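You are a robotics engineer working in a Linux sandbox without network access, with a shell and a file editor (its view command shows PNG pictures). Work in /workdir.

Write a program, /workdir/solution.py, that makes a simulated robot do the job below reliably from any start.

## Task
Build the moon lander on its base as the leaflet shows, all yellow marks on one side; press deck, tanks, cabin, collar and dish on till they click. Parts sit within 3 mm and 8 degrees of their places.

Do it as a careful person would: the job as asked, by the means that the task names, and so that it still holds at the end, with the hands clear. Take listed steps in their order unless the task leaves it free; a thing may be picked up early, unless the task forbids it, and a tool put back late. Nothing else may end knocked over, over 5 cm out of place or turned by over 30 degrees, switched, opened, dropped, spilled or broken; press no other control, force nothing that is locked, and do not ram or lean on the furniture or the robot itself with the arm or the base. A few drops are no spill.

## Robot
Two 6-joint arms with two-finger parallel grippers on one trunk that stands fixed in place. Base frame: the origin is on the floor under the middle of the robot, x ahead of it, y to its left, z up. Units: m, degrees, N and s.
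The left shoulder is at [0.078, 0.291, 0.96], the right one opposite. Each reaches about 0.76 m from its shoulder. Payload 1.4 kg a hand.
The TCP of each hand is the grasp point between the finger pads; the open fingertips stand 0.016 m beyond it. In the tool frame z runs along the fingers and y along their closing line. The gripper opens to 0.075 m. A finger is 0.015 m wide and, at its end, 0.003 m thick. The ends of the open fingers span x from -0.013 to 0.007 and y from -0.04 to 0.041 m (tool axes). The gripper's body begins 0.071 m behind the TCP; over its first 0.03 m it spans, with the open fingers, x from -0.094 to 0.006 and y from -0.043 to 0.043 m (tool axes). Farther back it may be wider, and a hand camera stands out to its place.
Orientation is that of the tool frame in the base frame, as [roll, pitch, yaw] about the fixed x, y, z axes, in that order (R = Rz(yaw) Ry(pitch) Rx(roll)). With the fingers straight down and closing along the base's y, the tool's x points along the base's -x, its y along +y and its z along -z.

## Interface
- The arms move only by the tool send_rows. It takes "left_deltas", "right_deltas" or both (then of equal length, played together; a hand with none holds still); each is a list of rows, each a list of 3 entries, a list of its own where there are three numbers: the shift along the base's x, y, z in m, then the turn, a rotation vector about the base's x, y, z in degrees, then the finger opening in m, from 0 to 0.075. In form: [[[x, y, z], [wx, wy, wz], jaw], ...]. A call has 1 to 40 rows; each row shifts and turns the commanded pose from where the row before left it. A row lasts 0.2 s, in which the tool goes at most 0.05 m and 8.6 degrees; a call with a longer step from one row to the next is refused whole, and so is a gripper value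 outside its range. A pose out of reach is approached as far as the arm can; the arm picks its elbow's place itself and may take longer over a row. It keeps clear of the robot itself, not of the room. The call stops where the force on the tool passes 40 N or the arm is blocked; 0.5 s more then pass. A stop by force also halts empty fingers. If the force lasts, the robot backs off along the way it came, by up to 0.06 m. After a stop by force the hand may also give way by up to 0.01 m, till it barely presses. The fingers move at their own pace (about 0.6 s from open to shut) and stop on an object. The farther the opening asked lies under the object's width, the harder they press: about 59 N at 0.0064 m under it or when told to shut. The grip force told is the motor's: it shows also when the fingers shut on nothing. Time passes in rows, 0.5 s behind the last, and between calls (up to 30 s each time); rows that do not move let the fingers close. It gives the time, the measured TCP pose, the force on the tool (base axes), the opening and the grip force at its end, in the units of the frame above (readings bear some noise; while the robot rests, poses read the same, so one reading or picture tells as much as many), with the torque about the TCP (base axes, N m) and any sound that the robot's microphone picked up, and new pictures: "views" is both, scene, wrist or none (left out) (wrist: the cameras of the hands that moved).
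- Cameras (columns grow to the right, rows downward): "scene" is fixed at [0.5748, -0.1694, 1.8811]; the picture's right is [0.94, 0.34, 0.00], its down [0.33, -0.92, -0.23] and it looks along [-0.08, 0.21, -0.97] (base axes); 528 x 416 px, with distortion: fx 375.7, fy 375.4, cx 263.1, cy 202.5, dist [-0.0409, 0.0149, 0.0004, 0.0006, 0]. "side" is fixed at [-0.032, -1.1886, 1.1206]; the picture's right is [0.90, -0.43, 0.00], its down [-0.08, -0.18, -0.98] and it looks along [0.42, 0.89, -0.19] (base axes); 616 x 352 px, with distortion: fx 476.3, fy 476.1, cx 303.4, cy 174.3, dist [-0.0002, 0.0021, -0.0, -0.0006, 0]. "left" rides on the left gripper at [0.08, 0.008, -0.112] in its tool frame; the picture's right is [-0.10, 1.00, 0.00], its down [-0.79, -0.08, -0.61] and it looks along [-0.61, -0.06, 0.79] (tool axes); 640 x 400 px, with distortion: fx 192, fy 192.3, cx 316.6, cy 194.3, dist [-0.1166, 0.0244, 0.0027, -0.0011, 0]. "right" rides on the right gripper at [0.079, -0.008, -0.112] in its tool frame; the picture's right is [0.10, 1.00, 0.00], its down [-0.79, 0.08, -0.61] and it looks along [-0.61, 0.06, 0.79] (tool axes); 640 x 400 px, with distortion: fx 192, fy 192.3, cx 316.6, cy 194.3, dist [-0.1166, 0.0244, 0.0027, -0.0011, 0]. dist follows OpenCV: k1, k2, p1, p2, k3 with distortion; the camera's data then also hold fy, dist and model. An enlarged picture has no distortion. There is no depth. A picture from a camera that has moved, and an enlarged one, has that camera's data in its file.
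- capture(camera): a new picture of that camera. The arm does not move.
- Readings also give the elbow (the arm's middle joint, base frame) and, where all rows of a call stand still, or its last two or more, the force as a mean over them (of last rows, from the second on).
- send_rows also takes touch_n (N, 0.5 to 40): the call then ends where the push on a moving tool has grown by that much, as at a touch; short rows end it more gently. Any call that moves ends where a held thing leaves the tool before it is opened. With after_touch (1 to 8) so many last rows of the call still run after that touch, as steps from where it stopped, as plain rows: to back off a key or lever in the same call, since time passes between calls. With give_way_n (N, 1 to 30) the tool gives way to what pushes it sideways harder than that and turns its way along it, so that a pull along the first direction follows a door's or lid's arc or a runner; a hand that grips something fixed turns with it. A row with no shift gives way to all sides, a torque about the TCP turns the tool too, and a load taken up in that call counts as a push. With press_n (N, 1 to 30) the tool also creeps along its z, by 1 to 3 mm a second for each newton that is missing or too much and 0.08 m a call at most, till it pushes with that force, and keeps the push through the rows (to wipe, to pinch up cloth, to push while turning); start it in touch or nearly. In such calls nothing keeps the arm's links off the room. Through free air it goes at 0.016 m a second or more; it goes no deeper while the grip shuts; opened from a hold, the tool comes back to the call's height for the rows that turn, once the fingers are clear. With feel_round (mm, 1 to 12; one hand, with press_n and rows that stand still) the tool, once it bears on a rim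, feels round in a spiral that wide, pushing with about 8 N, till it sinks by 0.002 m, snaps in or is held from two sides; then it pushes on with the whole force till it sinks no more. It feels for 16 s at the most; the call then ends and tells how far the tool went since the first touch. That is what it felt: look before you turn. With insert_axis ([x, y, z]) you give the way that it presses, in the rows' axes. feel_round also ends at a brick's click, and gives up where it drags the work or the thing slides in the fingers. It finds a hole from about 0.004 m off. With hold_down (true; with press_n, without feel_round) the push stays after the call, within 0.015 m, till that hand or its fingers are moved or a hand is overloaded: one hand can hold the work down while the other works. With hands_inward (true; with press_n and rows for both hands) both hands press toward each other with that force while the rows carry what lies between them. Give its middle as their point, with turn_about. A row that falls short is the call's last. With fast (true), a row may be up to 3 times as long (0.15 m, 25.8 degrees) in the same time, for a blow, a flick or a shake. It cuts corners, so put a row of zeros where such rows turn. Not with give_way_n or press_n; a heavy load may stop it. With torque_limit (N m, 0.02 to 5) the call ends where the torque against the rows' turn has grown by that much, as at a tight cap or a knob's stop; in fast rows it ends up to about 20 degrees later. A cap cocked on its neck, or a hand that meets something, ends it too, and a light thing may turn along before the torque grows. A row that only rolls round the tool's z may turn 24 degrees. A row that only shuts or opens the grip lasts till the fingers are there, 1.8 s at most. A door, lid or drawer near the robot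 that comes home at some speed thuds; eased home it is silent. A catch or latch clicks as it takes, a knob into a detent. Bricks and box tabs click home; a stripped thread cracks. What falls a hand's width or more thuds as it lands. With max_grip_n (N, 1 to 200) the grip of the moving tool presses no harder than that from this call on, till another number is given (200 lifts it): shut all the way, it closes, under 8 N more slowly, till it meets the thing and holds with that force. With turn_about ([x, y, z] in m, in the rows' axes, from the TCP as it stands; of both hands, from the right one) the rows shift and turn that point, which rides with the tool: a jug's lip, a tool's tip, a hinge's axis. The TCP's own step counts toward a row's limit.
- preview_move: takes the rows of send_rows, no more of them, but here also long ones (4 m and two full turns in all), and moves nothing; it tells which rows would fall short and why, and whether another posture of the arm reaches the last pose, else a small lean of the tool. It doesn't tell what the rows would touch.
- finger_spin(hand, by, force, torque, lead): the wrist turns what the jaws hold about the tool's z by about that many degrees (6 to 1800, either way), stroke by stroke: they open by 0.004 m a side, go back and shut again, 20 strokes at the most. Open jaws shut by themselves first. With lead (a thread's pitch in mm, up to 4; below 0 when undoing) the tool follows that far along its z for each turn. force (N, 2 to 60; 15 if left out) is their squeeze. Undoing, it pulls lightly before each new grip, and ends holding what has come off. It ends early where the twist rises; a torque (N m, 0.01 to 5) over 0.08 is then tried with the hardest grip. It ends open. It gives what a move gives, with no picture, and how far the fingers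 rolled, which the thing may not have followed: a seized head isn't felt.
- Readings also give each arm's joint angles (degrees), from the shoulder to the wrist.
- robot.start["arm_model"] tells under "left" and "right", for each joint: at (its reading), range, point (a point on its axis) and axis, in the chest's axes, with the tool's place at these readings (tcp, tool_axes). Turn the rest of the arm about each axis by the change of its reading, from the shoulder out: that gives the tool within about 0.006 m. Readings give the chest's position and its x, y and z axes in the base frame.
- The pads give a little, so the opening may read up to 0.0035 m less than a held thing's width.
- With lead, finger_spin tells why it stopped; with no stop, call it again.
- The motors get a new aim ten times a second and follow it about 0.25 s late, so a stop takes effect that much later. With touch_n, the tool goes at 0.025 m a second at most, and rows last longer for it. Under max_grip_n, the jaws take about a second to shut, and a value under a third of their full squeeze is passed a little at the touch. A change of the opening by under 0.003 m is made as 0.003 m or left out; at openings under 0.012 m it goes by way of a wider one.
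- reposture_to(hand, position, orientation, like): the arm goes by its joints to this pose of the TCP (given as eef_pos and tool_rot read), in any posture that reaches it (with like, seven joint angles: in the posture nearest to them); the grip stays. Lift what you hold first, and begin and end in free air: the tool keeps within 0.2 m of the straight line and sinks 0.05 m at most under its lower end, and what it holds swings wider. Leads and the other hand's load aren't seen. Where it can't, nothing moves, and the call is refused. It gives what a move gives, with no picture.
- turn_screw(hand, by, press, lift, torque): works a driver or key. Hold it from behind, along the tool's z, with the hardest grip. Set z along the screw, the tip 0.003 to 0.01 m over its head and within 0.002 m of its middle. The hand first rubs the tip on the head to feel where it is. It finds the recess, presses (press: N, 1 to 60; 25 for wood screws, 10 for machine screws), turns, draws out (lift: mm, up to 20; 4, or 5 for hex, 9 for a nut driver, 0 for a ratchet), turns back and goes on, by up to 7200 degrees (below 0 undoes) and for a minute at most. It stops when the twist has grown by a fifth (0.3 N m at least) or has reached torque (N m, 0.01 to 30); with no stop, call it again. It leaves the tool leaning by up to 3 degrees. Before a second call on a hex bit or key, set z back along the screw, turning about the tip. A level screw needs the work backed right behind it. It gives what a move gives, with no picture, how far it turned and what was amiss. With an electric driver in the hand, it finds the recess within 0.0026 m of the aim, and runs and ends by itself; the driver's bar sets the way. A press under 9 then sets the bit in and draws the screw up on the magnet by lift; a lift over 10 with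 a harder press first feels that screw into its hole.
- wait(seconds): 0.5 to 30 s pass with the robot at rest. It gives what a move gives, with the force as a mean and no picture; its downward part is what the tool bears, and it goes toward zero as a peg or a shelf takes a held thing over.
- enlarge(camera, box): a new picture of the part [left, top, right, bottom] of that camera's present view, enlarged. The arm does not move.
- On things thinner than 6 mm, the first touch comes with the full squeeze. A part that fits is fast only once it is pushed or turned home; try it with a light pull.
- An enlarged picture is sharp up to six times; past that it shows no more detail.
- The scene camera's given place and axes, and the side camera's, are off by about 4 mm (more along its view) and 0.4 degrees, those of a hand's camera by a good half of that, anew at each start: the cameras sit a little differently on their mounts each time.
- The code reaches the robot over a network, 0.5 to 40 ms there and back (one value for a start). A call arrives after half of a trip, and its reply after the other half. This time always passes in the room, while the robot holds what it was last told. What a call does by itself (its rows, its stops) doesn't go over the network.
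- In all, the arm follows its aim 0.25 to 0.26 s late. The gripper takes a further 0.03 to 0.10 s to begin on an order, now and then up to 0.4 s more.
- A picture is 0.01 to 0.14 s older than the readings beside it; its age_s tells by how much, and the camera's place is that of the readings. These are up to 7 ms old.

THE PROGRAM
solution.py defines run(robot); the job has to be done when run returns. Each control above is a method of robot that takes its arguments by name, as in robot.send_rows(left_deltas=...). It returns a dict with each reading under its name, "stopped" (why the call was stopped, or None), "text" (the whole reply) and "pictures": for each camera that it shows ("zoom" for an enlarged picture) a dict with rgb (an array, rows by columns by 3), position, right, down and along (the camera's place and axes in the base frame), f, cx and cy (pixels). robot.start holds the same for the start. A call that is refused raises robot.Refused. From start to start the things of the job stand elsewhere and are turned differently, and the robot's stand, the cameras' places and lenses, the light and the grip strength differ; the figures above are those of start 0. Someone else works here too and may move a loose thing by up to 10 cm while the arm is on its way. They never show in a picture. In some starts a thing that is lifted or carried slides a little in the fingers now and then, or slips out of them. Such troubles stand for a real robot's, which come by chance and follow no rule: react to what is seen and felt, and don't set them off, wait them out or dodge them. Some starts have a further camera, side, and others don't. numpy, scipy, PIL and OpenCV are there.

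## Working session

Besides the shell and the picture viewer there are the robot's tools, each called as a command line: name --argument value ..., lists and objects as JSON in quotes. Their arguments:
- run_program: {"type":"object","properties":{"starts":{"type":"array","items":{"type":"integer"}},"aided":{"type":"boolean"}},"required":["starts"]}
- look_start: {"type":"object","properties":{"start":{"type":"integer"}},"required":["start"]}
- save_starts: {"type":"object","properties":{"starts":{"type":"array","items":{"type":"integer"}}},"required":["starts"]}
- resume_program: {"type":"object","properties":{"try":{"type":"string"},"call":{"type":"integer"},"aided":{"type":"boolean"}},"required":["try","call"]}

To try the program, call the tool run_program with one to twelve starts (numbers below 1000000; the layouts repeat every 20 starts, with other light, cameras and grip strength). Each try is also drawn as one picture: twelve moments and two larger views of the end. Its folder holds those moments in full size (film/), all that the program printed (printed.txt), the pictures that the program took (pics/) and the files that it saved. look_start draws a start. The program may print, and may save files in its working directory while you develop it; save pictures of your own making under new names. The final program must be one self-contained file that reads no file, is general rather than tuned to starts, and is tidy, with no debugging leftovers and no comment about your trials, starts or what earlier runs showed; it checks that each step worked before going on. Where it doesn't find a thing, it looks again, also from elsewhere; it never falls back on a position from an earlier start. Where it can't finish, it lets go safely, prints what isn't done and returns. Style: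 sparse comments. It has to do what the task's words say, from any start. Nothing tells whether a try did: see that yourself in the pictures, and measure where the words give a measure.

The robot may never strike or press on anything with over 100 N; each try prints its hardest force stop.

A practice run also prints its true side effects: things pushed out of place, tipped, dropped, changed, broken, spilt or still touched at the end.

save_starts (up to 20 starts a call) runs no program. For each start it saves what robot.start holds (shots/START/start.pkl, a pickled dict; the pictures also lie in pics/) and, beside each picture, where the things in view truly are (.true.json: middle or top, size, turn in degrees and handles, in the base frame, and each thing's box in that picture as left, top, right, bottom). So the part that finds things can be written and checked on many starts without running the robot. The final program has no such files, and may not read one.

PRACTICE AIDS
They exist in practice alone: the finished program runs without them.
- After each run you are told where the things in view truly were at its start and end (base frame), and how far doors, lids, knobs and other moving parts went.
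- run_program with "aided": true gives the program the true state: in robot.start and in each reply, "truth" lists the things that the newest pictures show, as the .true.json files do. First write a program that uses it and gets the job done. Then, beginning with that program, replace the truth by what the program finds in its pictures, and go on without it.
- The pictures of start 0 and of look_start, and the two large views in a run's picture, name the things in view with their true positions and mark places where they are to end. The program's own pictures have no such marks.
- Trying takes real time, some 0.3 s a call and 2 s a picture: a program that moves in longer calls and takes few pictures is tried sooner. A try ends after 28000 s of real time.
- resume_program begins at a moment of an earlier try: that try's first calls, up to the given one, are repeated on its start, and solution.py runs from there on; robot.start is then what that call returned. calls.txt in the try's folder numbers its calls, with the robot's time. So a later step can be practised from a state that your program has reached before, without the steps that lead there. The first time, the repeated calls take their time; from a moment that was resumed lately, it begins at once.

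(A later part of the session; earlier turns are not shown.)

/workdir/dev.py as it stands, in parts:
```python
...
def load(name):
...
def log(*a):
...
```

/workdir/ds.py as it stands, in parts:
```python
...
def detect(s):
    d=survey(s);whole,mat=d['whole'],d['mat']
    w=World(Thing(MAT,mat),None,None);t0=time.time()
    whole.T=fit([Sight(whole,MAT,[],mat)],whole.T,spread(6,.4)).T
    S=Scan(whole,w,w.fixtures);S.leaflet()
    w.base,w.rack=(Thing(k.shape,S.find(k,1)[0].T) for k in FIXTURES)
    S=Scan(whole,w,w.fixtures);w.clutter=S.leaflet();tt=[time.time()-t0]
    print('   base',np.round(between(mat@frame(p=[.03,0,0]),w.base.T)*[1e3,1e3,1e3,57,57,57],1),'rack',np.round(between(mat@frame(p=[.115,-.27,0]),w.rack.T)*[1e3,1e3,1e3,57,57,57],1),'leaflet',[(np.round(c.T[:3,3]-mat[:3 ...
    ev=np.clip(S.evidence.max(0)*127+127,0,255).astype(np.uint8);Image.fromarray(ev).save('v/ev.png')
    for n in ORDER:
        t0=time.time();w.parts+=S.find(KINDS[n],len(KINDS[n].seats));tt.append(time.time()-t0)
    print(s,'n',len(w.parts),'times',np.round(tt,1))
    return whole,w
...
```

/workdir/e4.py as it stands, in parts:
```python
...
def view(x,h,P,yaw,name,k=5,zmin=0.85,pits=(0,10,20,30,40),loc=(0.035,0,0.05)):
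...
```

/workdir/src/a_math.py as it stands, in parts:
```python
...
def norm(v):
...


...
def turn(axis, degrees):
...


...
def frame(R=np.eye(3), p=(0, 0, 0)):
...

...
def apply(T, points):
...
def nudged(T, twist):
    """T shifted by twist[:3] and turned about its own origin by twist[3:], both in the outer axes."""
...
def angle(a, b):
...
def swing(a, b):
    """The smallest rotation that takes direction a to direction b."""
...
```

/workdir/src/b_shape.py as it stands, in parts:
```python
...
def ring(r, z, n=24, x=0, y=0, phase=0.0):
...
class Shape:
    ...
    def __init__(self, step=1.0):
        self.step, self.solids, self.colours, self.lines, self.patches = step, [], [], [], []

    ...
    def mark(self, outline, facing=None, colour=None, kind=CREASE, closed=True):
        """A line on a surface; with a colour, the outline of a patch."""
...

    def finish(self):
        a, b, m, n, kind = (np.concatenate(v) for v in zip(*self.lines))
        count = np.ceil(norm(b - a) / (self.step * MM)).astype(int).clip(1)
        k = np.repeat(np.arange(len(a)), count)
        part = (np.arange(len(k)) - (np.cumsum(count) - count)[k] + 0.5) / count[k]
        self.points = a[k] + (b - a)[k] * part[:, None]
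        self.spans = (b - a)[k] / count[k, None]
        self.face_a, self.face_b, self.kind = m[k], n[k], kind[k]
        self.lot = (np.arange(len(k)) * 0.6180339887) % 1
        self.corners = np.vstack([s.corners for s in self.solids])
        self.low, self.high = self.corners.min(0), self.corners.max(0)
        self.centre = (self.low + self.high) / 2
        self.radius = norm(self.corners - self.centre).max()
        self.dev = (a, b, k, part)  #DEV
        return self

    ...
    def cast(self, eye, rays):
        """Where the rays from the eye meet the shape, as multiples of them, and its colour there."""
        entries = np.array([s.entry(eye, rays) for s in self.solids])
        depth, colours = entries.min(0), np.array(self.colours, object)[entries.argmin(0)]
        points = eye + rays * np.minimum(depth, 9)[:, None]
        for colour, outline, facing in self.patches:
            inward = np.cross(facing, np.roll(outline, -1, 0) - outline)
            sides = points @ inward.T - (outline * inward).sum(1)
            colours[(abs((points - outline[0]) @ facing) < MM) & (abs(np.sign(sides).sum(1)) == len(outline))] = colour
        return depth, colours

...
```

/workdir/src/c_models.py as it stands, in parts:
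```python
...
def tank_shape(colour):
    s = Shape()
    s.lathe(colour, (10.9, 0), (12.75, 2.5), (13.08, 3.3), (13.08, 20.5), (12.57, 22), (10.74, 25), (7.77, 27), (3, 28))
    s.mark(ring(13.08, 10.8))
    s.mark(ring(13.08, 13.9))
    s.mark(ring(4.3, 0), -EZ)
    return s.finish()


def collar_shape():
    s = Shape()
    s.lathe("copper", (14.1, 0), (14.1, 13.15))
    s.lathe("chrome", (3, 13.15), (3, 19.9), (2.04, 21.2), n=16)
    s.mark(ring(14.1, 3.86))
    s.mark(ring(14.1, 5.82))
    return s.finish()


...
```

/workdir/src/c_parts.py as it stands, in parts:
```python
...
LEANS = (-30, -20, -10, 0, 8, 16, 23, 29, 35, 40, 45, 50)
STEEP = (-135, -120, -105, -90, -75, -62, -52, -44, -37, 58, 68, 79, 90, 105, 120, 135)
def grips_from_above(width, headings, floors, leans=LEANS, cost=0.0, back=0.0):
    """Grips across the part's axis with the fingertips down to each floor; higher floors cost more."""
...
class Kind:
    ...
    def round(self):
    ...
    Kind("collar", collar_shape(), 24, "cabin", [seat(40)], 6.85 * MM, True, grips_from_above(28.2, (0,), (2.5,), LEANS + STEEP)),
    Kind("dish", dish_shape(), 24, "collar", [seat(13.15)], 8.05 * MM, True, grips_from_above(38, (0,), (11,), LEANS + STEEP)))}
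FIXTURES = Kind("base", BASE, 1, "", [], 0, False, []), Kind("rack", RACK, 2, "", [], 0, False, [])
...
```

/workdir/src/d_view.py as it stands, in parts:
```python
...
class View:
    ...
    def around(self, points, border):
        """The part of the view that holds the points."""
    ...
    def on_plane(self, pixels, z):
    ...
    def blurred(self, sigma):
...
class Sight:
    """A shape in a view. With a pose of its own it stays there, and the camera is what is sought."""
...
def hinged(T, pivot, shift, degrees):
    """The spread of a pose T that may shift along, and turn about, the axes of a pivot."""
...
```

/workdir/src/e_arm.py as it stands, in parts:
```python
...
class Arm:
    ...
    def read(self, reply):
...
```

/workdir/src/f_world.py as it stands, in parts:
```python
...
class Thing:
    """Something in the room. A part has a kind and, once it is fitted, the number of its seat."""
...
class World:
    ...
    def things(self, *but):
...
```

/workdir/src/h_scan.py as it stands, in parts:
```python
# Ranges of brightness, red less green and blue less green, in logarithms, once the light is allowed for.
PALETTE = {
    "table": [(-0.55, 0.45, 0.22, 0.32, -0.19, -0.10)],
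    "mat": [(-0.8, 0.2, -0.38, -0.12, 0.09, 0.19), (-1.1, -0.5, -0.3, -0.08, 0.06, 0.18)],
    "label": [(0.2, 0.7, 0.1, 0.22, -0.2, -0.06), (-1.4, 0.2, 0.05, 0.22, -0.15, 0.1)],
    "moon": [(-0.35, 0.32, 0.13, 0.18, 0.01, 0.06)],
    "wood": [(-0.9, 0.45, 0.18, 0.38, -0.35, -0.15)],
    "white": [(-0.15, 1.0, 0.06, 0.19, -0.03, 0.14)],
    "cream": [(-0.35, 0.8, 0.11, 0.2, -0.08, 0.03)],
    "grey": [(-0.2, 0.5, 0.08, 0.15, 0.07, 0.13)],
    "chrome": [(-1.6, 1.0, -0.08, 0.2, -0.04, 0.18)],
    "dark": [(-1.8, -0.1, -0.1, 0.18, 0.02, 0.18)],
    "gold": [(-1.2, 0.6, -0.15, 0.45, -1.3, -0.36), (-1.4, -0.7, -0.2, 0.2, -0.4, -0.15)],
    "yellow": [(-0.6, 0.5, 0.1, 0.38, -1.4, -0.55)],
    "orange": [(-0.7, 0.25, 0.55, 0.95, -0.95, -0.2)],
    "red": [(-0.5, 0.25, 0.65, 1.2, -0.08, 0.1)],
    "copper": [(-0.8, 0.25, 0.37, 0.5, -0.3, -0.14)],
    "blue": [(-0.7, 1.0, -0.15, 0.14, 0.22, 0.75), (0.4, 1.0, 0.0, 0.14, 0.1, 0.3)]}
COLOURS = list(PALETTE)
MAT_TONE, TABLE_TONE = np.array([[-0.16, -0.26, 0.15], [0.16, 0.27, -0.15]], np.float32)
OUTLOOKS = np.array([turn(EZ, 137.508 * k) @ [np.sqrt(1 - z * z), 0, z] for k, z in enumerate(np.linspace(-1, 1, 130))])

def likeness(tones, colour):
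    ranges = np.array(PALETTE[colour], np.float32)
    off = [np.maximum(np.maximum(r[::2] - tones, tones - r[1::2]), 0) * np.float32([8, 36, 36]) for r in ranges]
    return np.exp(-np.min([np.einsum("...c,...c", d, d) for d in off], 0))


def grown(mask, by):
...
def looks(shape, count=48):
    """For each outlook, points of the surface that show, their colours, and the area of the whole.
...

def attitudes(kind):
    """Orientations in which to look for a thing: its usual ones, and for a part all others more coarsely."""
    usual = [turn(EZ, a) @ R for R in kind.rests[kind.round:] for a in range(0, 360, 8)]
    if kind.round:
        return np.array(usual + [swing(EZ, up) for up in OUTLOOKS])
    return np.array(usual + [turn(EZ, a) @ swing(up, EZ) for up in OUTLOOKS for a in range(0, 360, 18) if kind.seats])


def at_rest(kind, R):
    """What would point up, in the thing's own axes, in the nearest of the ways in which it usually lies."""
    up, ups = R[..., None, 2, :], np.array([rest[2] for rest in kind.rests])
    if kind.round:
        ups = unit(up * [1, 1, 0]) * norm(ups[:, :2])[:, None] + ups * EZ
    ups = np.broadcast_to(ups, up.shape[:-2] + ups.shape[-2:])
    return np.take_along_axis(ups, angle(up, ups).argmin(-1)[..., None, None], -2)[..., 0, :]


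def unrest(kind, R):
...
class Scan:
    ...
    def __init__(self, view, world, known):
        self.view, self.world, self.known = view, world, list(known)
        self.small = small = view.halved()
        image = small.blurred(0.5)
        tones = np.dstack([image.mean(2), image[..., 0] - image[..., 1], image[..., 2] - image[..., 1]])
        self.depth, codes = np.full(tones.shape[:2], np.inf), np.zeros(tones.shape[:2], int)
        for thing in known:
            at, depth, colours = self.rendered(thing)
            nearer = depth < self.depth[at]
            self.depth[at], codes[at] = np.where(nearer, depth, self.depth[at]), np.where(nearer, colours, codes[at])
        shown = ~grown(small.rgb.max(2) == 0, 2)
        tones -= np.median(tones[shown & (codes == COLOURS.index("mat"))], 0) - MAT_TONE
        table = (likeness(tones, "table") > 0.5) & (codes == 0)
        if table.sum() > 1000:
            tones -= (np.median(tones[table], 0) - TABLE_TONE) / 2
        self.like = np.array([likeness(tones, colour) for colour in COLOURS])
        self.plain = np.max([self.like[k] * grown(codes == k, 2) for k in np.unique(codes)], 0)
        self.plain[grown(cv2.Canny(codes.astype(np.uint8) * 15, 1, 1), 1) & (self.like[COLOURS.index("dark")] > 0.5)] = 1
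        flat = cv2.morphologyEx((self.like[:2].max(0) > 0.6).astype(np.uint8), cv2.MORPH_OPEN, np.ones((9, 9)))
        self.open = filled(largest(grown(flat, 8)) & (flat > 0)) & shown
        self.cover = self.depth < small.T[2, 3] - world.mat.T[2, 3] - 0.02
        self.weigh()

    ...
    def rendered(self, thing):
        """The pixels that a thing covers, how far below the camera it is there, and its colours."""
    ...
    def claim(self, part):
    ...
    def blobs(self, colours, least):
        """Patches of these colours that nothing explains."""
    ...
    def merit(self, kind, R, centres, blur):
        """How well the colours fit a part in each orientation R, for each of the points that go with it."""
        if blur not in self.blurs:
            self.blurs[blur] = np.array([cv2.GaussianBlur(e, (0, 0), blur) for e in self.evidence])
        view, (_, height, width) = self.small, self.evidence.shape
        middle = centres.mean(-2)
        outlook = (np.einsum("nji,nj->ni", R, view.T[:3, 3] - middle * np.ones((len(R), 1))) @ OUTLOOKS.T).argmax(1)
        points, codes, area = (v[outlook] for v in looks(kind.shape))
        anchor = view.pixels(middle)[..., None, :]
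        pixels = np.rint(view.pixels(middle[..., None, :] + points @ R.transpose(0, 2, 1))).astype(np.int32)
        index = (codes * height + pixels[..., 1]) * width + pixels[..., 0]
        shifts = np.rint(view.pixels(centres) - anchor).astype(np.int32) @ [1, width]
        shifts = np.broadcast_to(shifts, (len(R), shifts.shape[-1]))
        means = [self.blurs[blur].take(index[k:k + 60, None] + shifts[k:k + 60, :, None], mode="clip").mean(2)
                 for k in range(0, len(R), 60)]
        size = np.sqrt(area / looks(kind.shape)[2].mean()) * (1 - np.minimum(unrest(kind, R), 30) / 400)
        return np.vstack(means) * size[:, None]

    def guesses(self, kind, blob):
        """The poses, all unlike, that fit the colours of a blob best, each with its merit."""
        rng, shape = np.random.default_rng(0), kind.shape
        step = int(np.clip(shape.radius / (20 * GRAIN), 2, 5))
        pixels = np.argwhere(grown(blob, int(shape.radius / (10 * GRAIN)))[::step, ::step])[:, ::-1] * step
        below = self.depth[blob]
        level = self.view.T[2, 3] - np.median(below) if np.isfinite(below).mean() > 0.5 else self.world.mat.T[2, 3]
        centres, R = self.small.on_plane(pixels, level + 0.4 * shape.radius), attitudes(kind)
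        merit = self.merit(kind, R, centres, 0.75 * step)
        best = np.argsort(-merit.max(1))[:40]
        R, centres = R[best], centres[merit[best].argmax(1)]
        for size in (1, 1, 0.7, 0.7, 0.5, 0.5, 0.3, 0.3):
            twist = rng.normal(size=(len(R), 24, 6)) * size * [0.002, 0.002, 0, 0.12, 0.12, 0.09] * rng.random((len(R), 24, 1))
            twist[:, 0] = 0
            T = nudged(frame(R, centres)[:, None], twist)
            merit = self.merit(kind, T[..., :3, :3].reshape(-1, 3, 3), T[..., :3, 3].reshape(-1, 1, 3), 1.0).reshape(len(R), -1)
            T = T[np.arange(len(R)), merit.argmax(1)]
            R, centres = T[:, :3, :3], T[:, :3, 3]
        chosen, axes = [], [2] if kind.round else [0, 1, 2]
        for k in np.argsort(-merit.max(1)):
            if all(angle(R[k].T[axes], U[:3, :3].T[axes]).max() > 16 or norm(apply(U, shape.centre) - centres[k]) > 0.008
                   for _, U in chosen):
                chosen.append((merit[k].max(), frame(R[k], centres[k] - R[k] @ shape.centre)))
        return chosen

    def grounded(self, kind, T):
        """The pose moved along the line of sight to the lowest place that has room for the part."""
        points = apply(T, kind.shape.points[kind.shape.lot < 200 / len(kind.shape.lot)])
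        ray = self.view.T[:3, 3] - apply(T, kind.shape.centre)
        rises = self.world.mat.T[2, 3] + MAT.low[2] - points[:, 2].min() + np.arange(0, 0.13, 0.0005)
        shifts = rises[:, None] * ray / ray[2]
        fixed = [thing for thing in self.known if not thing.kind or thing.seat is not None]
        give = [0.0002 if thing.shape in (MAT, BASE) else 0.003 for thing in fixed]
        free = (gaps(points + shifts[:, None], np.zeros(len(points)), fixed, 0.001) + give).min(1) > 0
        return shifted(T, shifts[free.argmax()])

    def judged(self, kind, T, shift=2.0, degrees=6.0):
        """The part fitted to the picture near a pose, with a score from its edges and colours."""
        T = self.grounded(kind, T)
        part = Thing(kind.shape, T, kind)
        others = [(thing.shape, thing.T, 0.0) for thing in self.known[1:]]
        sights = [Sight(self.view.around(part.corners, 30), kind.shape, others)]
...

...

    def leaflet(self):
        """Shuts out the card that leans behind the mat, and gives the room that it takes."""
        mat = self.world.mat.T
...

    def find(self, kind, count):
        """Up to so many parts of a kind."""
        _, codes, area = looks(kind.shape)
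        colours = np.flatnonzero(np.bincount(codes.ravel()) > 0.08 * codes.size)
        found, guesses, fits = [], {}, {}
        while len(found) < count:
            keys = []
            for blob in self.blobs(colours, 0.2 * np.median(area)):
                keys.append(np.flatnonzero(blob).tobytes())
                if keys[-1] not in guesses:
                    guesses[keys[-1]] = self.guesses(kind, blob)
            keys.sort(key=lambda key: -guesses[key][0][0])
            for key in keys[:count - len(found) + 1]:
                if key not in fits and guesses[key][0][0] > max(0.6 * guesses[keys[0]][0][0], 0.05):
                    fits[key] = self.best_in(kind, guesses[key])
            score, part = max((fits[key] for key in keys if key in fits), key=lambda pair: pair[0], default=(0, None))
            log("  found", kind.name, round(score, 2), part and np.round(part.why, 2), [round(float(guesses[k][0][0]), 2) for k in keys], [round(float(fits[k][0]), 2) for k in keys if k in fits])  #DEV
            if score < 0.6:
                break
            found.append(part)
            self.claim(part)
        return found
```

View /workdir/v/a.png

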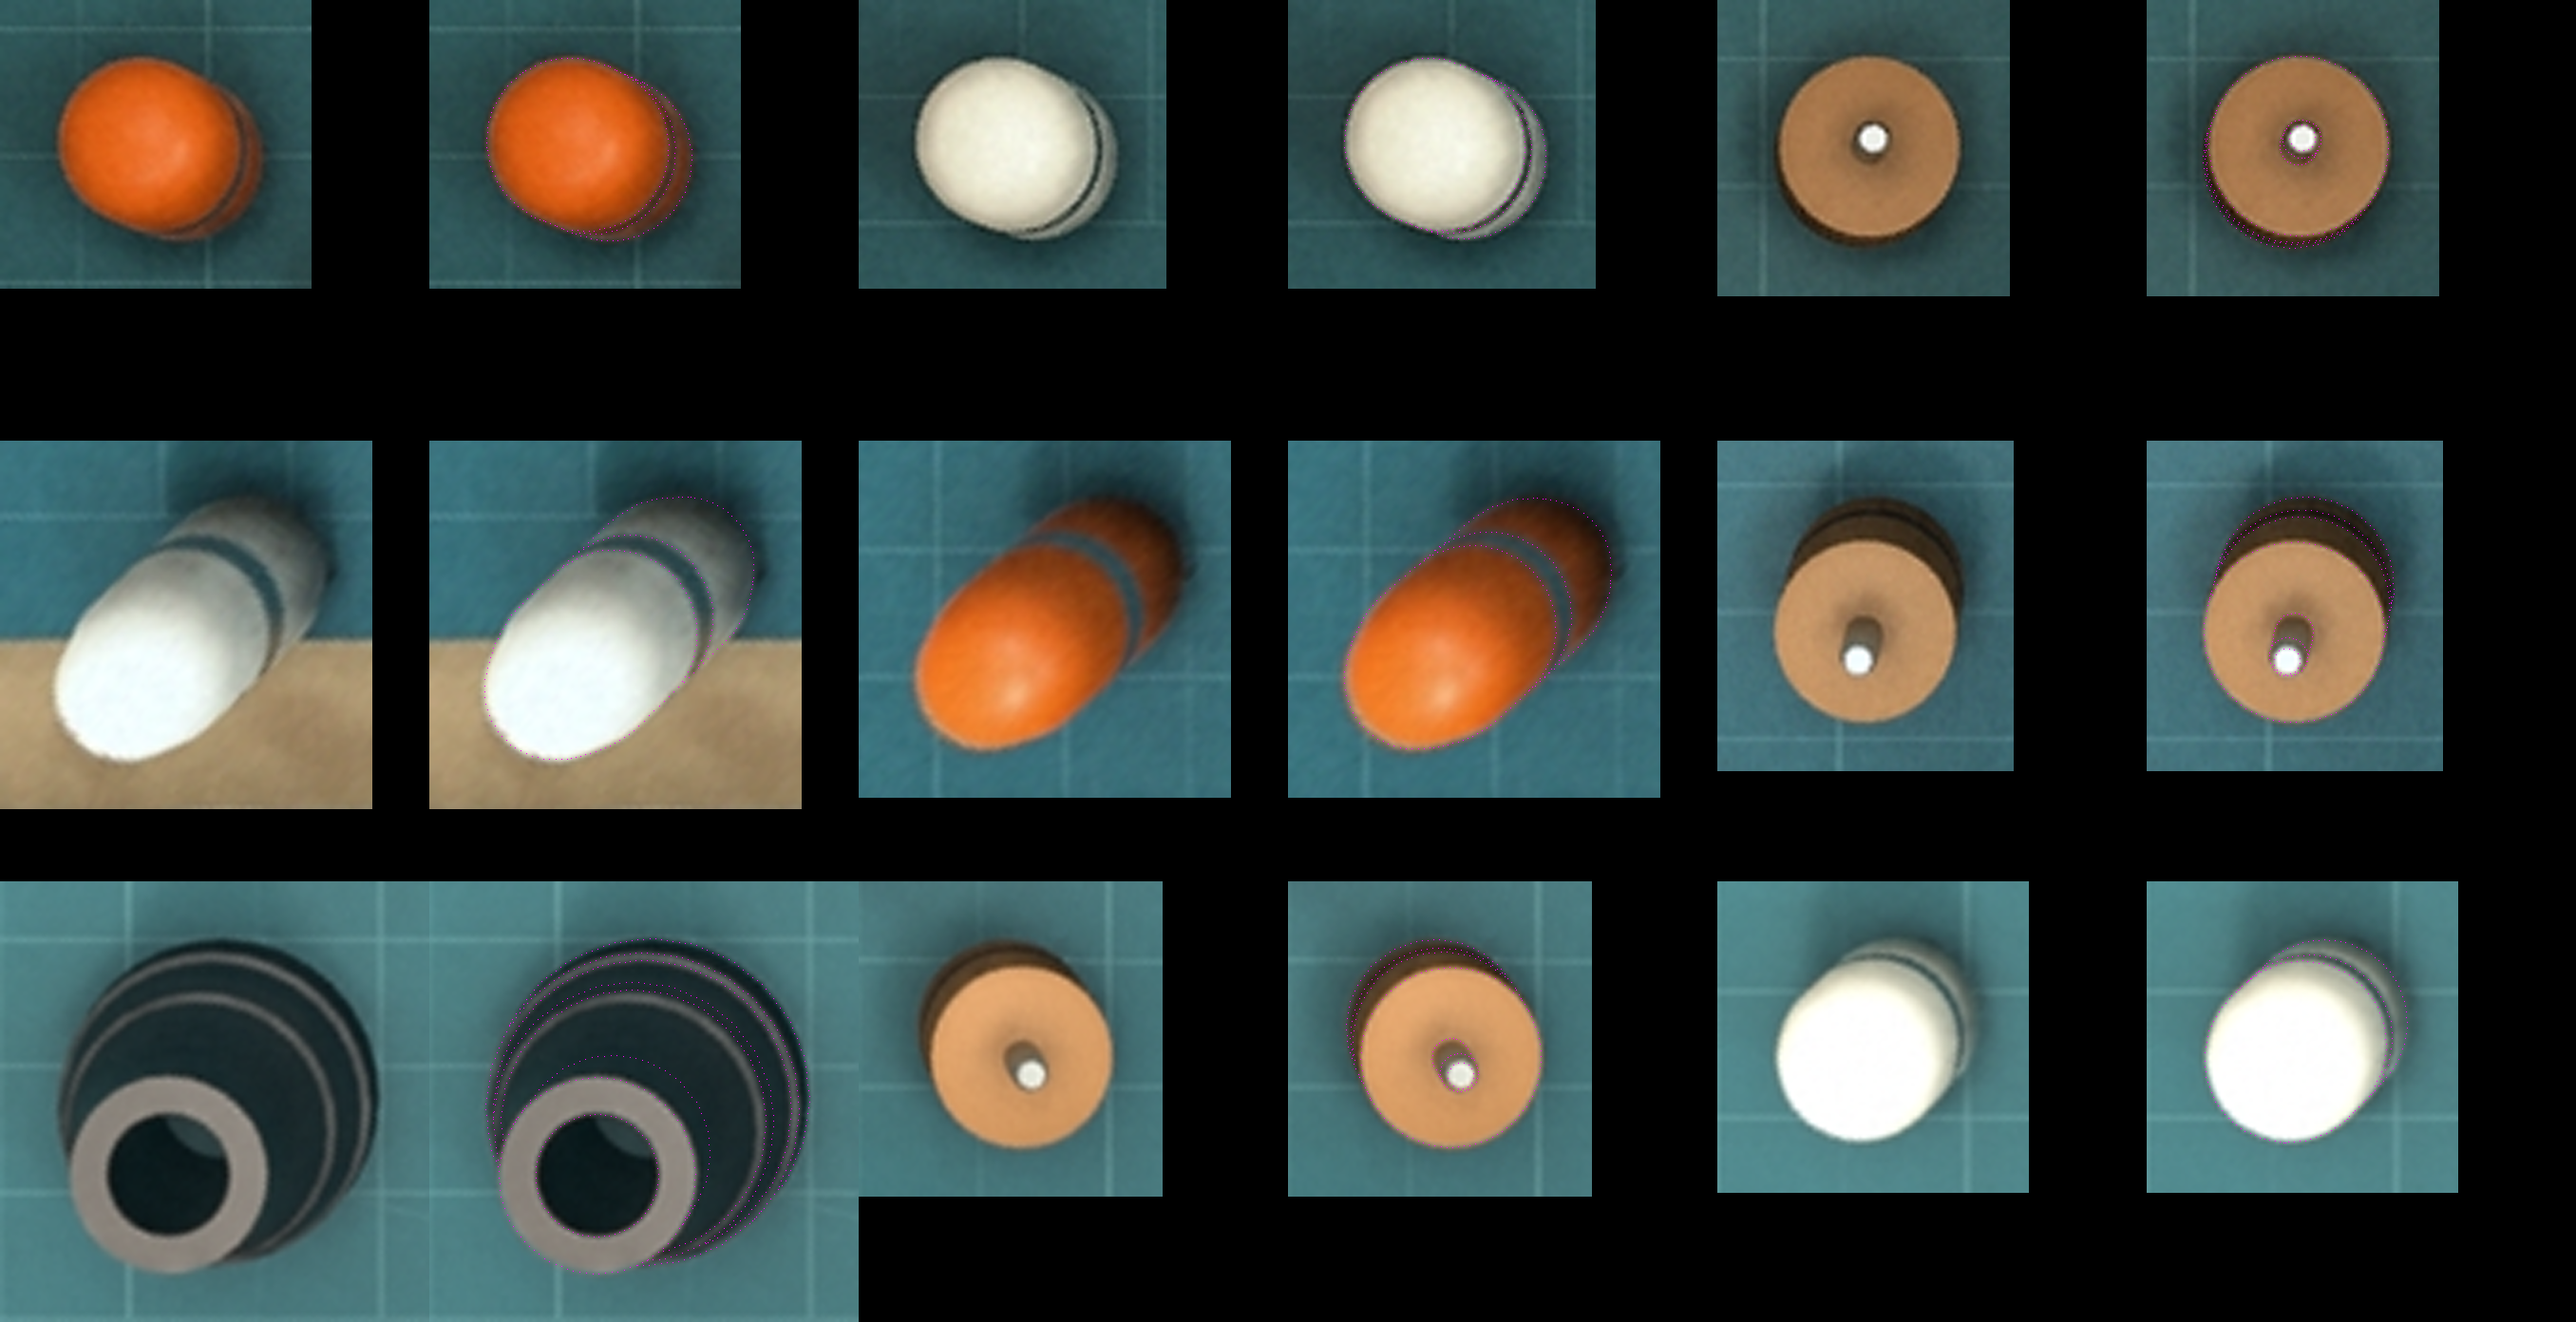

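```bash
cd /workdir; cat > cs2.py <<'E'
from dev import *
D=pickle.load(open('cols.pkl','rb'))
def feat(v): v=np.log(np.maximum(np.exp(v)-20,0)+5);return np.stack([v.mean(-1),v[...,0]-v[...,1],v[...,2]-v[...,1]],-1)
print('mat',np.mean([feat(m)-(feat(m)+feat(tb))/2 for s,v,m,tb,mo in D['mat','mat']],0))
for k in sorted(D):
    A=np.vstack([(feat(v.astype(float))-(feat(m)+feat(tb))/2)[np.random.randint(len(v),size=2000)] for s,v,m,tb,mo in D[k]])
    out=f'{k[0]:7s}{k[1]:12s}'
    for lo,hi in((-9,-1.4),(-1.4,-.9),(-.9,-.4),(-.4,.3),(.3,9)):
        B=A[(A[:,0]>lo)&(A[:,0]<=hi)]
        if len(B)>.03*len(A):
            a,b=np.percentile(B,[12,88],0);out+=f' |{hi}:{100*len(B)//len(A)}% rg {a[1]:.2f},{b[1]:.2f} bg {a[2]:.2f},{b[2]:.2f}'
    print(out)
E
python cs2.py
```

```text
mat [-0.1854 -0.3151  0.1743]
blue   wing         |-0.4:15% rg -0.15,-0.06 bg 0.61,0.75 |0.3:67% rg -0.09,0.09 bg 0.35,0.66 |9:17% rg 0.11,0.14 bg 0.18,0.31
chrome collar       |-0.4:13% rg 0.33,0.46 bg -0.29,-0.12 |0.3:52% rg 0.21,0.41 bg -0.20,0.02 |9:33% rg 0.13,0.22 bg 0.05,0.14
chrome deck         |0.3:66% rg 0.11,0.15 bg 0.09,0.13 |9:32% rg 0.10,0.15 bg 0.09,0.17
chrome dish         |-1.4:38% rg -0.35,-0.03 bg -0.02,0.11 |-0.9:35% rg -0.04,0.08 bg 0.01,0.04 |-0.4:25% rg 0.05,0.11 bg 0.01,0.03
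chrome leg          |-0.9:4% rg -0.59,0.36 bg -0.21,0.22 |-0.4:13% rg -0.36,0.31 bg -0.17,0.19 |0.3:26% rg 0.02,0.27 bg -0.10,0.13 |9:55% rg 0.11,0.16 bg 0.07,0.15
chrome wing         |-0.9:6% rg -0.55,0.11 bg 0.05,0.21 |-0.4:12% rg -0.42,0.06 bg 0.11,0.20 |0.3:15% rg -0.36,0.13 bg 0.10,0.18 |9:62% rg 0.10,0.15 bg 0.09,0.17
copper collar       |-0.9:7% rg 0.27,0.44 bg -0.31,-0.12 |-0.4:7% rg 0.26,0.49 bg -0.39,-0.12 |0.3:84% rg 0.42,0.47 bg -0.27,-0.22
cream  cabin        |0.3:35% rg 0.16,0.24 bg -0.09,-0.02 |9:62% rg 0.18,0.21 bg -0.04,-0.01
dark   base         |-0.9:23% rg -0.16,0.19 bg 0.02,0.14 |-0.4:50% rg 0.06,0.17 bg 0.06,0.11 |0.3:23% rg 0.14,0.17 bg 0.07,0.10
dark   bell         |-1.4:12% rg -0.52,0.03 bg 0.11,0.22 |-0.9:44% rg -0.29,0.08 bg 0.10,0.21 |-0.4:19% rg -0.06,0.20 bg 0.05,0.17 |0.3:15% rg 0.13,0.19 bg 0.09,0.13 |9:8% rg 0.15,0.18 bg 0.11,0.15
dark   cabin        |-1.4:3% rg -0.23,0.14 bg 0.05,0.31 |-0.9:20% rg -0.07,0.22 bg -0.03,0.21 |-0.4:53% rg 0.12,0.16 bg 0.07,0.13 |0.3:21% rg 0.11,0.15 bg 0.11,0.13
dark   deck         |-0.9:4% rg 0.12,0.18 bg 0.08,0.14 |-0.4:26% rg 0.13,0.17 bg 0.08,0.13 |0.3:68% rg 0.12,0.15 bg 0.11,0.13
dark   rover        |-1.4:47% rg -0.06,0.17 bg -0.00,0.11 |-0.9:43% rg -0.02,0.19 bg -0.03,0.11 |-0.4:7% rg -0.03,0.21 bg -0.05,0.13
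gold   deck         |-1.4:3% rg -0.39,-0.11 bg -1.17,-0.54 |-0.9:44% rg -0.29,0.09 bg -0.84,-0.17 |-0.4:36% rg -0.14,0.29 bg -0.80,-0.09 |0.3:16% rg 0.10,0.33 bg -0.81,-0.10
gold   leg          |-0.9:19% rg -0.26,0.43 bg -1.29,-0.37 |-0.4:32% rg 0.15,0.52 bg -1.46,-0.39 |0.3:32% rg 0.22,0.45 bg -1.21,-0.51 |9:13% rg 0.13,0.33 bg -0.77,-0.12
grey   deck         |0.3:55% rg 0.14,0.16 bg 0.10,0.12 |9:44% rg 0.14,0.15 bg 0.10,0.11
label  mat          |-0.4:5% rg 0.21,0.28 bg -0.28,-0.10 |0.3:25% rg 0.15,0.24 bg -0.20,-0.03 |9:68% rg 0.09,0.23 bg -0.18,-0.02
mat    mat          |-0.4:9% rg -0.37,0.17 bg 0.03,0.19 |0.3:82% rg -0.38,0.18 bg 0.04,0.19 |9:6% rg 0.13,0.20 bg -0.01,0.12
moon   base         |0.3:81% rg 0.18,0.20 bg 0.03,0.04 |9:18% rg 0.17,0.19 bg 0.03,0.04
orange deck         |-0.4:11% rg 0.90,1.03 bg -1.07,-0.57 |0.3:86% rg 0.71,0.89 bg -0.64,-0.31
orange orange tank  |-0.4:33% rg 0.52,0.98 bg -1.17,-0.10 |0.3:65% rg 0.68,0.97 bg -1.15,-0.47
red    rover        |0.3:99% rg 0.94,1.24 bg -0.03,0.02
table  t            |0.3:92% rg 0.30,0.33 bg -0.20,-0.15 |9:6% rg 0.22,0.32 bg -0.17,-0.05
white  deck         |0.3:7% rg 0.16,0.19 bg 0.02,0.05 |9:92% rg 0.14,0.17 bg 0.05,0.10
white  dish         |0.3:7% rg 0.11,0.21 bg -0.07,0.06 |9:92% rg 0.13,0.18 bg 0.03,0.10
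white  rover        |-0.4:17% rg 0.10,0.20 bg -0.07,0.01 |0.3:41% rg 0.14,0.21 bg -0.07,0.02 |9:40% rg 0.15,0.33 bg -0.02,0.03
white  white tank   |-0.4:3% rg -0.05,0.96 bg -1.02,0.10 |0.3:23% rg 0.03,0.75 bg -0.65,0.09 |9:72% rg 0.12,0.18 bg 0.02,0.12
wood   rack         |-0.4:12% rg 0.32,0.45 bg -0.44,-0.24 |0.3:63% rg 0.33,0.42 bg -0.36,-0.25 |9:22% rg 0.17,0.39 bg -0.30,0.04
yellow base         |-0.4:7% rg 0.23,0.39 bg -1.29,-0.88 |0.3:83% rg 0.17,0.33 bg -1.28,-0.69 |9:9% rg 0.18,0.32 bg -1.18,-0.65
yellow cabin        |-0.4:69% rg 0.34,0.44 bg -1.75,-1.08 |0.3:30% rg 0.26,0.39 bg -1.07,-0.50
yellow deck         |0.3:75% rg 0.14,0.34 bg -1.25,-0.82 |9:24% rg 0.23,0.35 bg -1.13,-0.71
```

```bash
cd /workdir; python - <<'E'
p='src/h_scan.py';s=open(p).read()
s=s[:s.index("PALETTE = {")]+'''PALETTE = {
    "table": [(-1.0, 0.5, 0.27, 0.37, -0.23, -0.12)],
    "mat": [(-1.1, 0.25, -0.5, -0.14, 0.1, 0.22)],
    "label": [(0.2, 0.8, 0.12, 0.25, -0.22, -0.06), (-2.0, 0.2, 0.05, 0.28, -0.25, 0.1)],
    "moon": [(-0.5, 0.38, 0.15, 0.21, 0.01, 0.06)],
    "wood": [(-1.3, 0.5, 0.22, 0.46, -0.46, -0.18)],
    "white": [(-0.2, 1.2, 0.07, 0.21, -0.04, 0.15), (-0.9, 0.1, -0.02, 0.24, -0.1, 0.13)],
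    "cream": [(-0.7, 0.9, 0.13, 0.25, -0.11, 0.03)],
    "grey": [(-0.3, 0.6, 0.1, 0.17, 0.08, 0.14)],
    "chrome": [(-2.5, 1.2, -0.08, 0.24, -0.06, 0.2), (-2.5, -0.3, -0.55, 0.4, -0.25, 0.22)],
    "dark": [(-2.5, -0.1, -0.08, 0.21, 0.02, 0.2), (-2.5, -0.8, -0.55, 0.22, -0.04, 0.25)],
    "gold": [(-2.0, 0.7, -0.3, 0.55, -1.8, -0.42), (-2.0, -0.7, -0.35, 0.2, -0.5, -0.15)],
    "yellow": [(-0.9, 0.6, 0.12, 0.45, -1.9, -0.6)],
    "orange": [(-1.6, 0.3, 0.6, 1.15, -1.3, -0.25)],
    "red": [(-0.8, 0.3, 0.75, 1.45, -0.1, 0.1)],
    "copper": [(-2.0, 0.3, 0.42, 0.56, -0.42, -0.16), (-2.0, -0.7, 0.2, 0.56, -0.42, -0.1)],
    "blue": [(-1.0, 1.2, -0.2, 0.16, 0.25, 0.95), (0.4, 1.2, 0.0, 0.16, 0.1, 0.3)]}
COLOURS = list(PALETTE)
MAT_TONE, TABLE_TONE = np.array([[-0.185, -0.315, 0.175], [0.185, 0.315, -0.175]], np.float32)
'''+s[s.index("OUTLOOKS = "):]
s=s.replace("image = small.blurred(0.5)","image = np.log(cv2.GaussianBlur(small.rgb.astype(np.float32), (0, 0), 0.5) + 5)")
s=s.replace('''        off = [''','''        off = [''')
s=s.replace('''    off = [np.maximum(np.maximum(r[::2] - tones, tones - r[1::2]), 0) * np.float32([8, 36, 36]) for r in ranges]''','''    off = [np.maximum(np.maximum(r[::2] - tones, tones - r[1::2]), 0) * np.float32([7, 32, 32]) for r in ranges]''')
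a=s.index("def attitudes(kind):");b=s.index("def at_rest(")
s=s[:a]+'''def attitudes(kind):
    """Sets of orientations in which to look for a thing: one for each way it usually lies, and one for all others."""
    sets = [turn(EZ, np.arange(0, 360, 360 if kind.round and R[2, 2] > 0.99 else 8)) @ R for R in kind.rests]
    if kind.round:
        return sets + [np.array([swing(EZ, up) for up in OUTLOOKS])]
    yaws = turn(EZ, np.arange(0, 360, 18))
    return sets + [np.vstack([yaws @ swing(up, EZ) for up in OUTLOOKS])] * bool(kind.seats)


'''+s[b:]
a=s.index("    def guesses(");b=s.index("    def grounded(")
s=s[:a]+'''    def guesses(self, kind, blob, R):
        """The poses near the orientations R, all unlike, that fit the colours of a blob best, each with its merit."""
        rng, shape = np.random.default_rng(0), kind.shape
        step = int(np.clip(shape.radius / (20 * GRAIN), 2, 5))
        pixels = np.argwhere(grown(blob, int(shape.radius / (10 * GRAIN)))[::step, ::step])[:, ::-1] * step
        below = self.depth[blob]
        level = self.view.T[2, 3] - np.median(below) if np.isfinite(below).mean() > 0.5 else self.world.mat.T[2, 3]
        centres = self.small.on_plane(pixels, level + 0.4 * shape.radius)
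        merit = self.merit(kind, R, centres, 0.75 * step)
        tilt = 0.12 * (unrest(kind, R).max() > 1)
        best = np.argsort(-merit.max(1))[:36 if tilt else 16]
        R, centres = R[best], centres[merit[best].argmax(1)]
        for size in (1, 1, 0.7, 0.7, 0.5, 0.5, 0.3, 0.3):
            twist = rng.normal(size=(len(R), 24, 6)) * size * [0.002, 0.002, 0, tilt, tilt, 0.09] * rng.random((len(R), 24, 1))
            twist[:, 0] = 0
            T = nudged(frame(R, centres)[:, None], twist)
            merit = self.merit(kind, T[..., :3, :3].reshape(-1, 3, 3), T[..., :3, 3].reshape(-1, 1, 3), 1.0).reshape(len(R), -1)
            T = T[np.arange(len(R)), merit.argmax(1)]
            R, centres = T[:, :3, :3], T[:, :3, 3]
        chosen, axes = [], [2] if kind.round else [0, 1, 2]
        for k in np.argsort(-merit.max(1)):
            if all(angle(R[k].T[axes], U[:3, :3].T[axes]).max() > 16 or norm(apply(U, shape.centre) - centres[k]) > 0.008
                   for _, U in chosen):
                chosen.append((merit[k].max(), frame(R[k], centres[k] - R[k] @ shape.centre)))
        return chosen[:5 if tilt else 3]

'''+s[b:]
s=s.replace(" * (1 - np.minimum(unrest(kind, R), 30) / 400)","")
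a=s.index("    def judged(");b=s.index("    def leaflet(")
s=s[:a]+'''    def oddity(self, part):
        """How unlikely it is that a part lies as it does: it tilts where it hangs over an edge, and legs lean on things."""
        tilt = unrest(part.kind, part.T[:3, :3])
        over = [np.ptp(np.sign((abs(apply(inv(t.T), part.corners)) - t.shape.high)[:, :2].max(1))) for t in self.world.fixtures]
        return min(tilt / 5, 1) * (0.08 if part.kind.name == "leg" else 0.06 if any(over) and tilt < 45 else 0.3)

    def judged(self, kind, T, tilt):
        """The part fitted to the picture near a pose, with a score from its edges and colours."""
        T = self.grounded(kind, T)
        part = Thing(kind.shape, T, kind)
        others = [(thing.shape, thing.T, 0.0) for thing in self.known[1:]]
        sights = [Sight(self.view.around(part.corners, 30), kind.shape, others)]
        found = fit(sights, T, hinged(T, frame(p=part.centre), [2, 2, 0.3], [tilt, tilt, 5]), 2)
        part.T = self.grounded(kind, found.T)
        at, depth, codes = self.rendered(part)
        shows = self.open[at] & (depth < self.depth[at] + 0.004)
        mask = np.zeros(self.open.shape, bool)
        mask[at] = True
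        missed = self.evidence[:, grown(mask, 5) & ~grown(mask, 1)].max(0, initial=0).sum()
        colour = (self.evidence[codes, *at][shows].sum() - 0.7 * missed) / max(shows.sum(), 0.5 * len(shows), 1)
        part.why = found.score, colour, self.oddity(part)  #DEV
        return found.score + colour - self.oddity(part), part

    def best_of(self, kind, guesses):
        top = max(merit for merit, _ in guesses)
        poses = [T for merit, T in guesses if merit > 0.65 * top]
        if kind.ways == 1 and kind.name != "leg":
            poses += [max(guesses, key=lambda guess: guess[0])[1] @ frame(turn(EZ, 180))]
        fits = [self.judged(kind, T, 6.0 if unrest(kind, T[:3, :3]) > 0.1 else 0.001) for T in poses]
        if kind.seats:
            fits += [self.judged(kind, part.T, 6.0) for _, part in sorted(fits, key=lambda pair: -pair[0])[:2]]
        return max(fits, key=lambda pair: pair[0])

'''+s[b:]
a=s.index("    def find(")
s=s[:a]+'''    def find(self, kind, count):
        """Up to so many things of a kind."""
        _, codes, area = looks(kind.shape)
        colours = np.flatnonzero(np.bincount(codes.ravel()) > 0.08 * codes.size)
        found, guesses, fits = [], {}, {}
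        while len(found) < count:
            merits = {}
            for blob in self.blobs(colours, 0.2 * np.median(area)):
                key = np.flatnonzero(blob).tobytes()
                if key not in guesses:
                    guesses[key] = [guess for R in attitudes(kind) for guess in self.guesses(kind, blob, R)]
                merits[key] = max(merit for merit, _ in guesses[key])
            for key in sorted(merits, key=merits.get, reverse=True)[:count - len(found) + 1]:
                if key not in fits and merits[key] > max(0.6 * max(merits.values()), 0.05):
                    fits[key] = self.best_of(kind, guesses[key])
            score, part = max((fits[key] for key in merits if key in fits), key=lambda pair: pair[0], default=(0, None))
            log("  found", kind.name, round(score, 2), part and np.round(part.why, 2), np.round(list(merits.values()), 2), [round(float(fits[k][0]), 2) for k in merits if k in fits])  #DEV
            if score < 0.6:
                break
            found.append(part)
            self.claim(part)
        return found
'''
open(p,'w').write(s)
p='src/b_shape.py';s=open(p).read()
s=s.replace("self.step, self.solids, self.colours, self.lines, self.patches = step, [], [], [], []","self.step, self.solids, self.colours, self.lines, self.patches, self.bands = step, [], [], [], [], []")
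s=s.replace('''    def finish(self):''','''    def band(self, colour, r, low, high):
        self.mark(ring(r, low))
        self.mark(ring(r, high))
        self.bands.append((colour, low * MM, high * MM))

    def finish(self):''')
s=s.replace('''        for colour, outline, facing in self.patches:''','''        for colour, low, high in self.bands:
            colours[(low < points[:, 2]) & (points[:, 2] < high)] = colour
        for colour, outline, facing in self.patches:''')
open(p,'w').write(s)
p='src/c_models.py';s=open(p).read()
s=s.replace('''    s.mark(ring(13.08, 10.8))
    s.mark(ring(13.08, 13.9))
    s.mark(ring(4.3, 0), -EZ)''','''    s.band("chrome", 13.08, 10.8, 13.9)
    s.mark(ring(4.3, 0), -EZ)''').replace('''    s.mark(ring(14.1, 3.86))
    s.mark(ring(14.1, 5.82))''','''    s.band("dark", 14.1, 3.86, 5.82)
    s.mark(ring(4.3, 0), -EZ, "dark")''')
open(p,'w').write(s)
p='src/c_parts.py';s=open(p).read()
s=s.replace('''grips_from_above(38, (0,), (11,), LEANS + STEEP)))}''','''grips_from_above(38, (0,), (11,), LEANS + STEEP),
         [np.eye(3), turn(EY, 61)]))}''')
open(p,'w').write(s)
E
sed -i "s/^    print('   base'/    if os.environ.get('V'): print('   base'/" ds.py
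cat > dall.sh <<'E'
(python ds.py 34 20 21 22 23 24 26 28 > o1.txt 2>&1 & python ds.py 31 35 36 37 39 8 10 > o2.txt 2>&1; wait); cat o1.txt o2.txt
E
sh dall.sh
```

```text
34 n 16 times [3.6 1.9 1.3 1.5 0.9 1.  1.1 1.3 1.3 0.7 1.8]
   BAD leg [ 0.1 -0.3  0.8] tilt 76 81 up [ 0.28 -0.93  0.24] [0.6  0.67 0.08]
20 n 16 times [1.8 1.1 1.5 2.3 1.2 1.5 1.6 1.9 2.1 0.9 3.4]
21 n 16 times [2.  1.1 0.8 2.1 0.8 1.4 1.5 1.6 1.4 0.8 2.7]
   BAD orange tank [2.2 0.8 2.3] tilt 16 0 up [-0.23  0.15  0.96] [0.87 0.81 0.06]
22 n 16 times [1.7 1.1 1.1 2.5 1.2 1.3 1.5 1.7 2.  0.8 3.3]
   BAD white tank [-2.9 -0.3  1.8] tilt 12 0 up [0.15 0.14 0.98] [0.86 0.93 0.06]
   BAD white tank [  0.1 170.7   1.8] tilt 12 0 up [0.15 0.14 0.98] [0.86 0.93 0.06]
23 n 16 times [1.9 1.3 1.  3.5 1.2 1.4 2.  2.6 2.5 0.8 3.8]
   BAD leg [ 154.  -102.7    0. ] tilt 92 92 up [ 0.    1.   -0.03] [0.67 0.81 0.  ]
   BAD leg [-31.  -87.7   0. ] tilt 92 92 up [ 0.    1.   -0.03] [0.67 0.81 0.  ]
   BAD leg [38.  44.3  4. ] tilt 92 90 up [ 0.    1.   -0.03] [0.67 0.81 0.  ]
24 n 16 times [2.1 1.3 0.9 3.3 1.  1.3 1.4 1.5 1.9 0.9 2.4]
26 n 16 times [1.8 1.1 0.9 1.6 0.8 0.8 1.2 1.1 0.8 0.6 1.7]
   BAD orange tank [ 2.4 -0.1  1.1] tilt 90 95 up [-1.  0.  0.] [0.72 0.81 0.  ]
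   BAD white tank [0.4 0.1 2.8] tilt 20 0 up [-0.33  0.07  0.94] [0.84 0.84 0.06]
   BAD white tank [1.9 1.  4.8] tilt 22 95 up [ 0.33 -0.18  0.93] [0.57 0.97 0.3 ]
28 n 16 times [2.  1.1 1.1 2.1 0.9 1.3 1.3 1.5 1.8 0.7 3.1]
31 n 16 times [3.5 1.9 1.3 1.9 0.9 1.2 1.3 2.1 1.9 0.8 2.9]
35 n 16 times [2.1 1.3 1.1 2.8 1.3 1.2 1.4 1.6 1.1 0.6 2.1]
   BAD leg [ -7.3 -34.3  24.9] tilt 0 92 up [-0.  0.  1.] [0.27 0.47 0.  ]
36 n 15 times [1.7 1.3 1.2 2.5 1.  1.4 1.2 1.6 2.  0.8 3.2]
   MISSING rover
   BAD orange tank [ 1.7 -0.1  3.2] tilt 26 0 up [0.15 0.41 0.9 ] [0.88 0.84 0.06]
37 n 16 times [1.8 1.  0.8 1.7 0.6 1.2 1.3 1.4 1.7 1.  2.4]
39 n 16 times [2.5 2.  0.7 2.9 0.9 1.4 1.5 2.8 1.5 0.7 2.3]
   BAD orange tank [0.  0.2 3. ] tilt 23 0 up [-0.1   0.38  0.92] [0.92 0.67 0.06]
   BAD orange tank [1.6 0.2 1.1] tilt 90 95 up [-1. -0.  0.] [0.65 0.71 0.  ]
   BAD white tank [-0.6 -0.   3.5] tilt 32 0 up [-0.38  0.37  0.85] [0.81 0.83 0.06]
8 n 16 times [1.8 1.2 1.1 1.9 0.6 1.5 1.1 1.6 1.4 0.7 2.5]
   BAD white tank [-1.1  0.1  3.4] tilt 27 0 up [-0.26  0.38  0.89] [0.92 0.9  0.3 ]
10 n 16 times [2.4 1.5 0.7 1.8 0.7 1.3 1.2 1.7 1.1 0.7 2.2]
   BAD leg [-0.3  0.5  4. ] tilt 92 100 up [ 0.    1.   -0.03] [0.58 0.83 0.  ]
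   BAD orange tank [ 2.2 -0.1  2.7] tilt 19 0 up [-0.21  0.25  0.95] [0.89 0.86 0.06]
```

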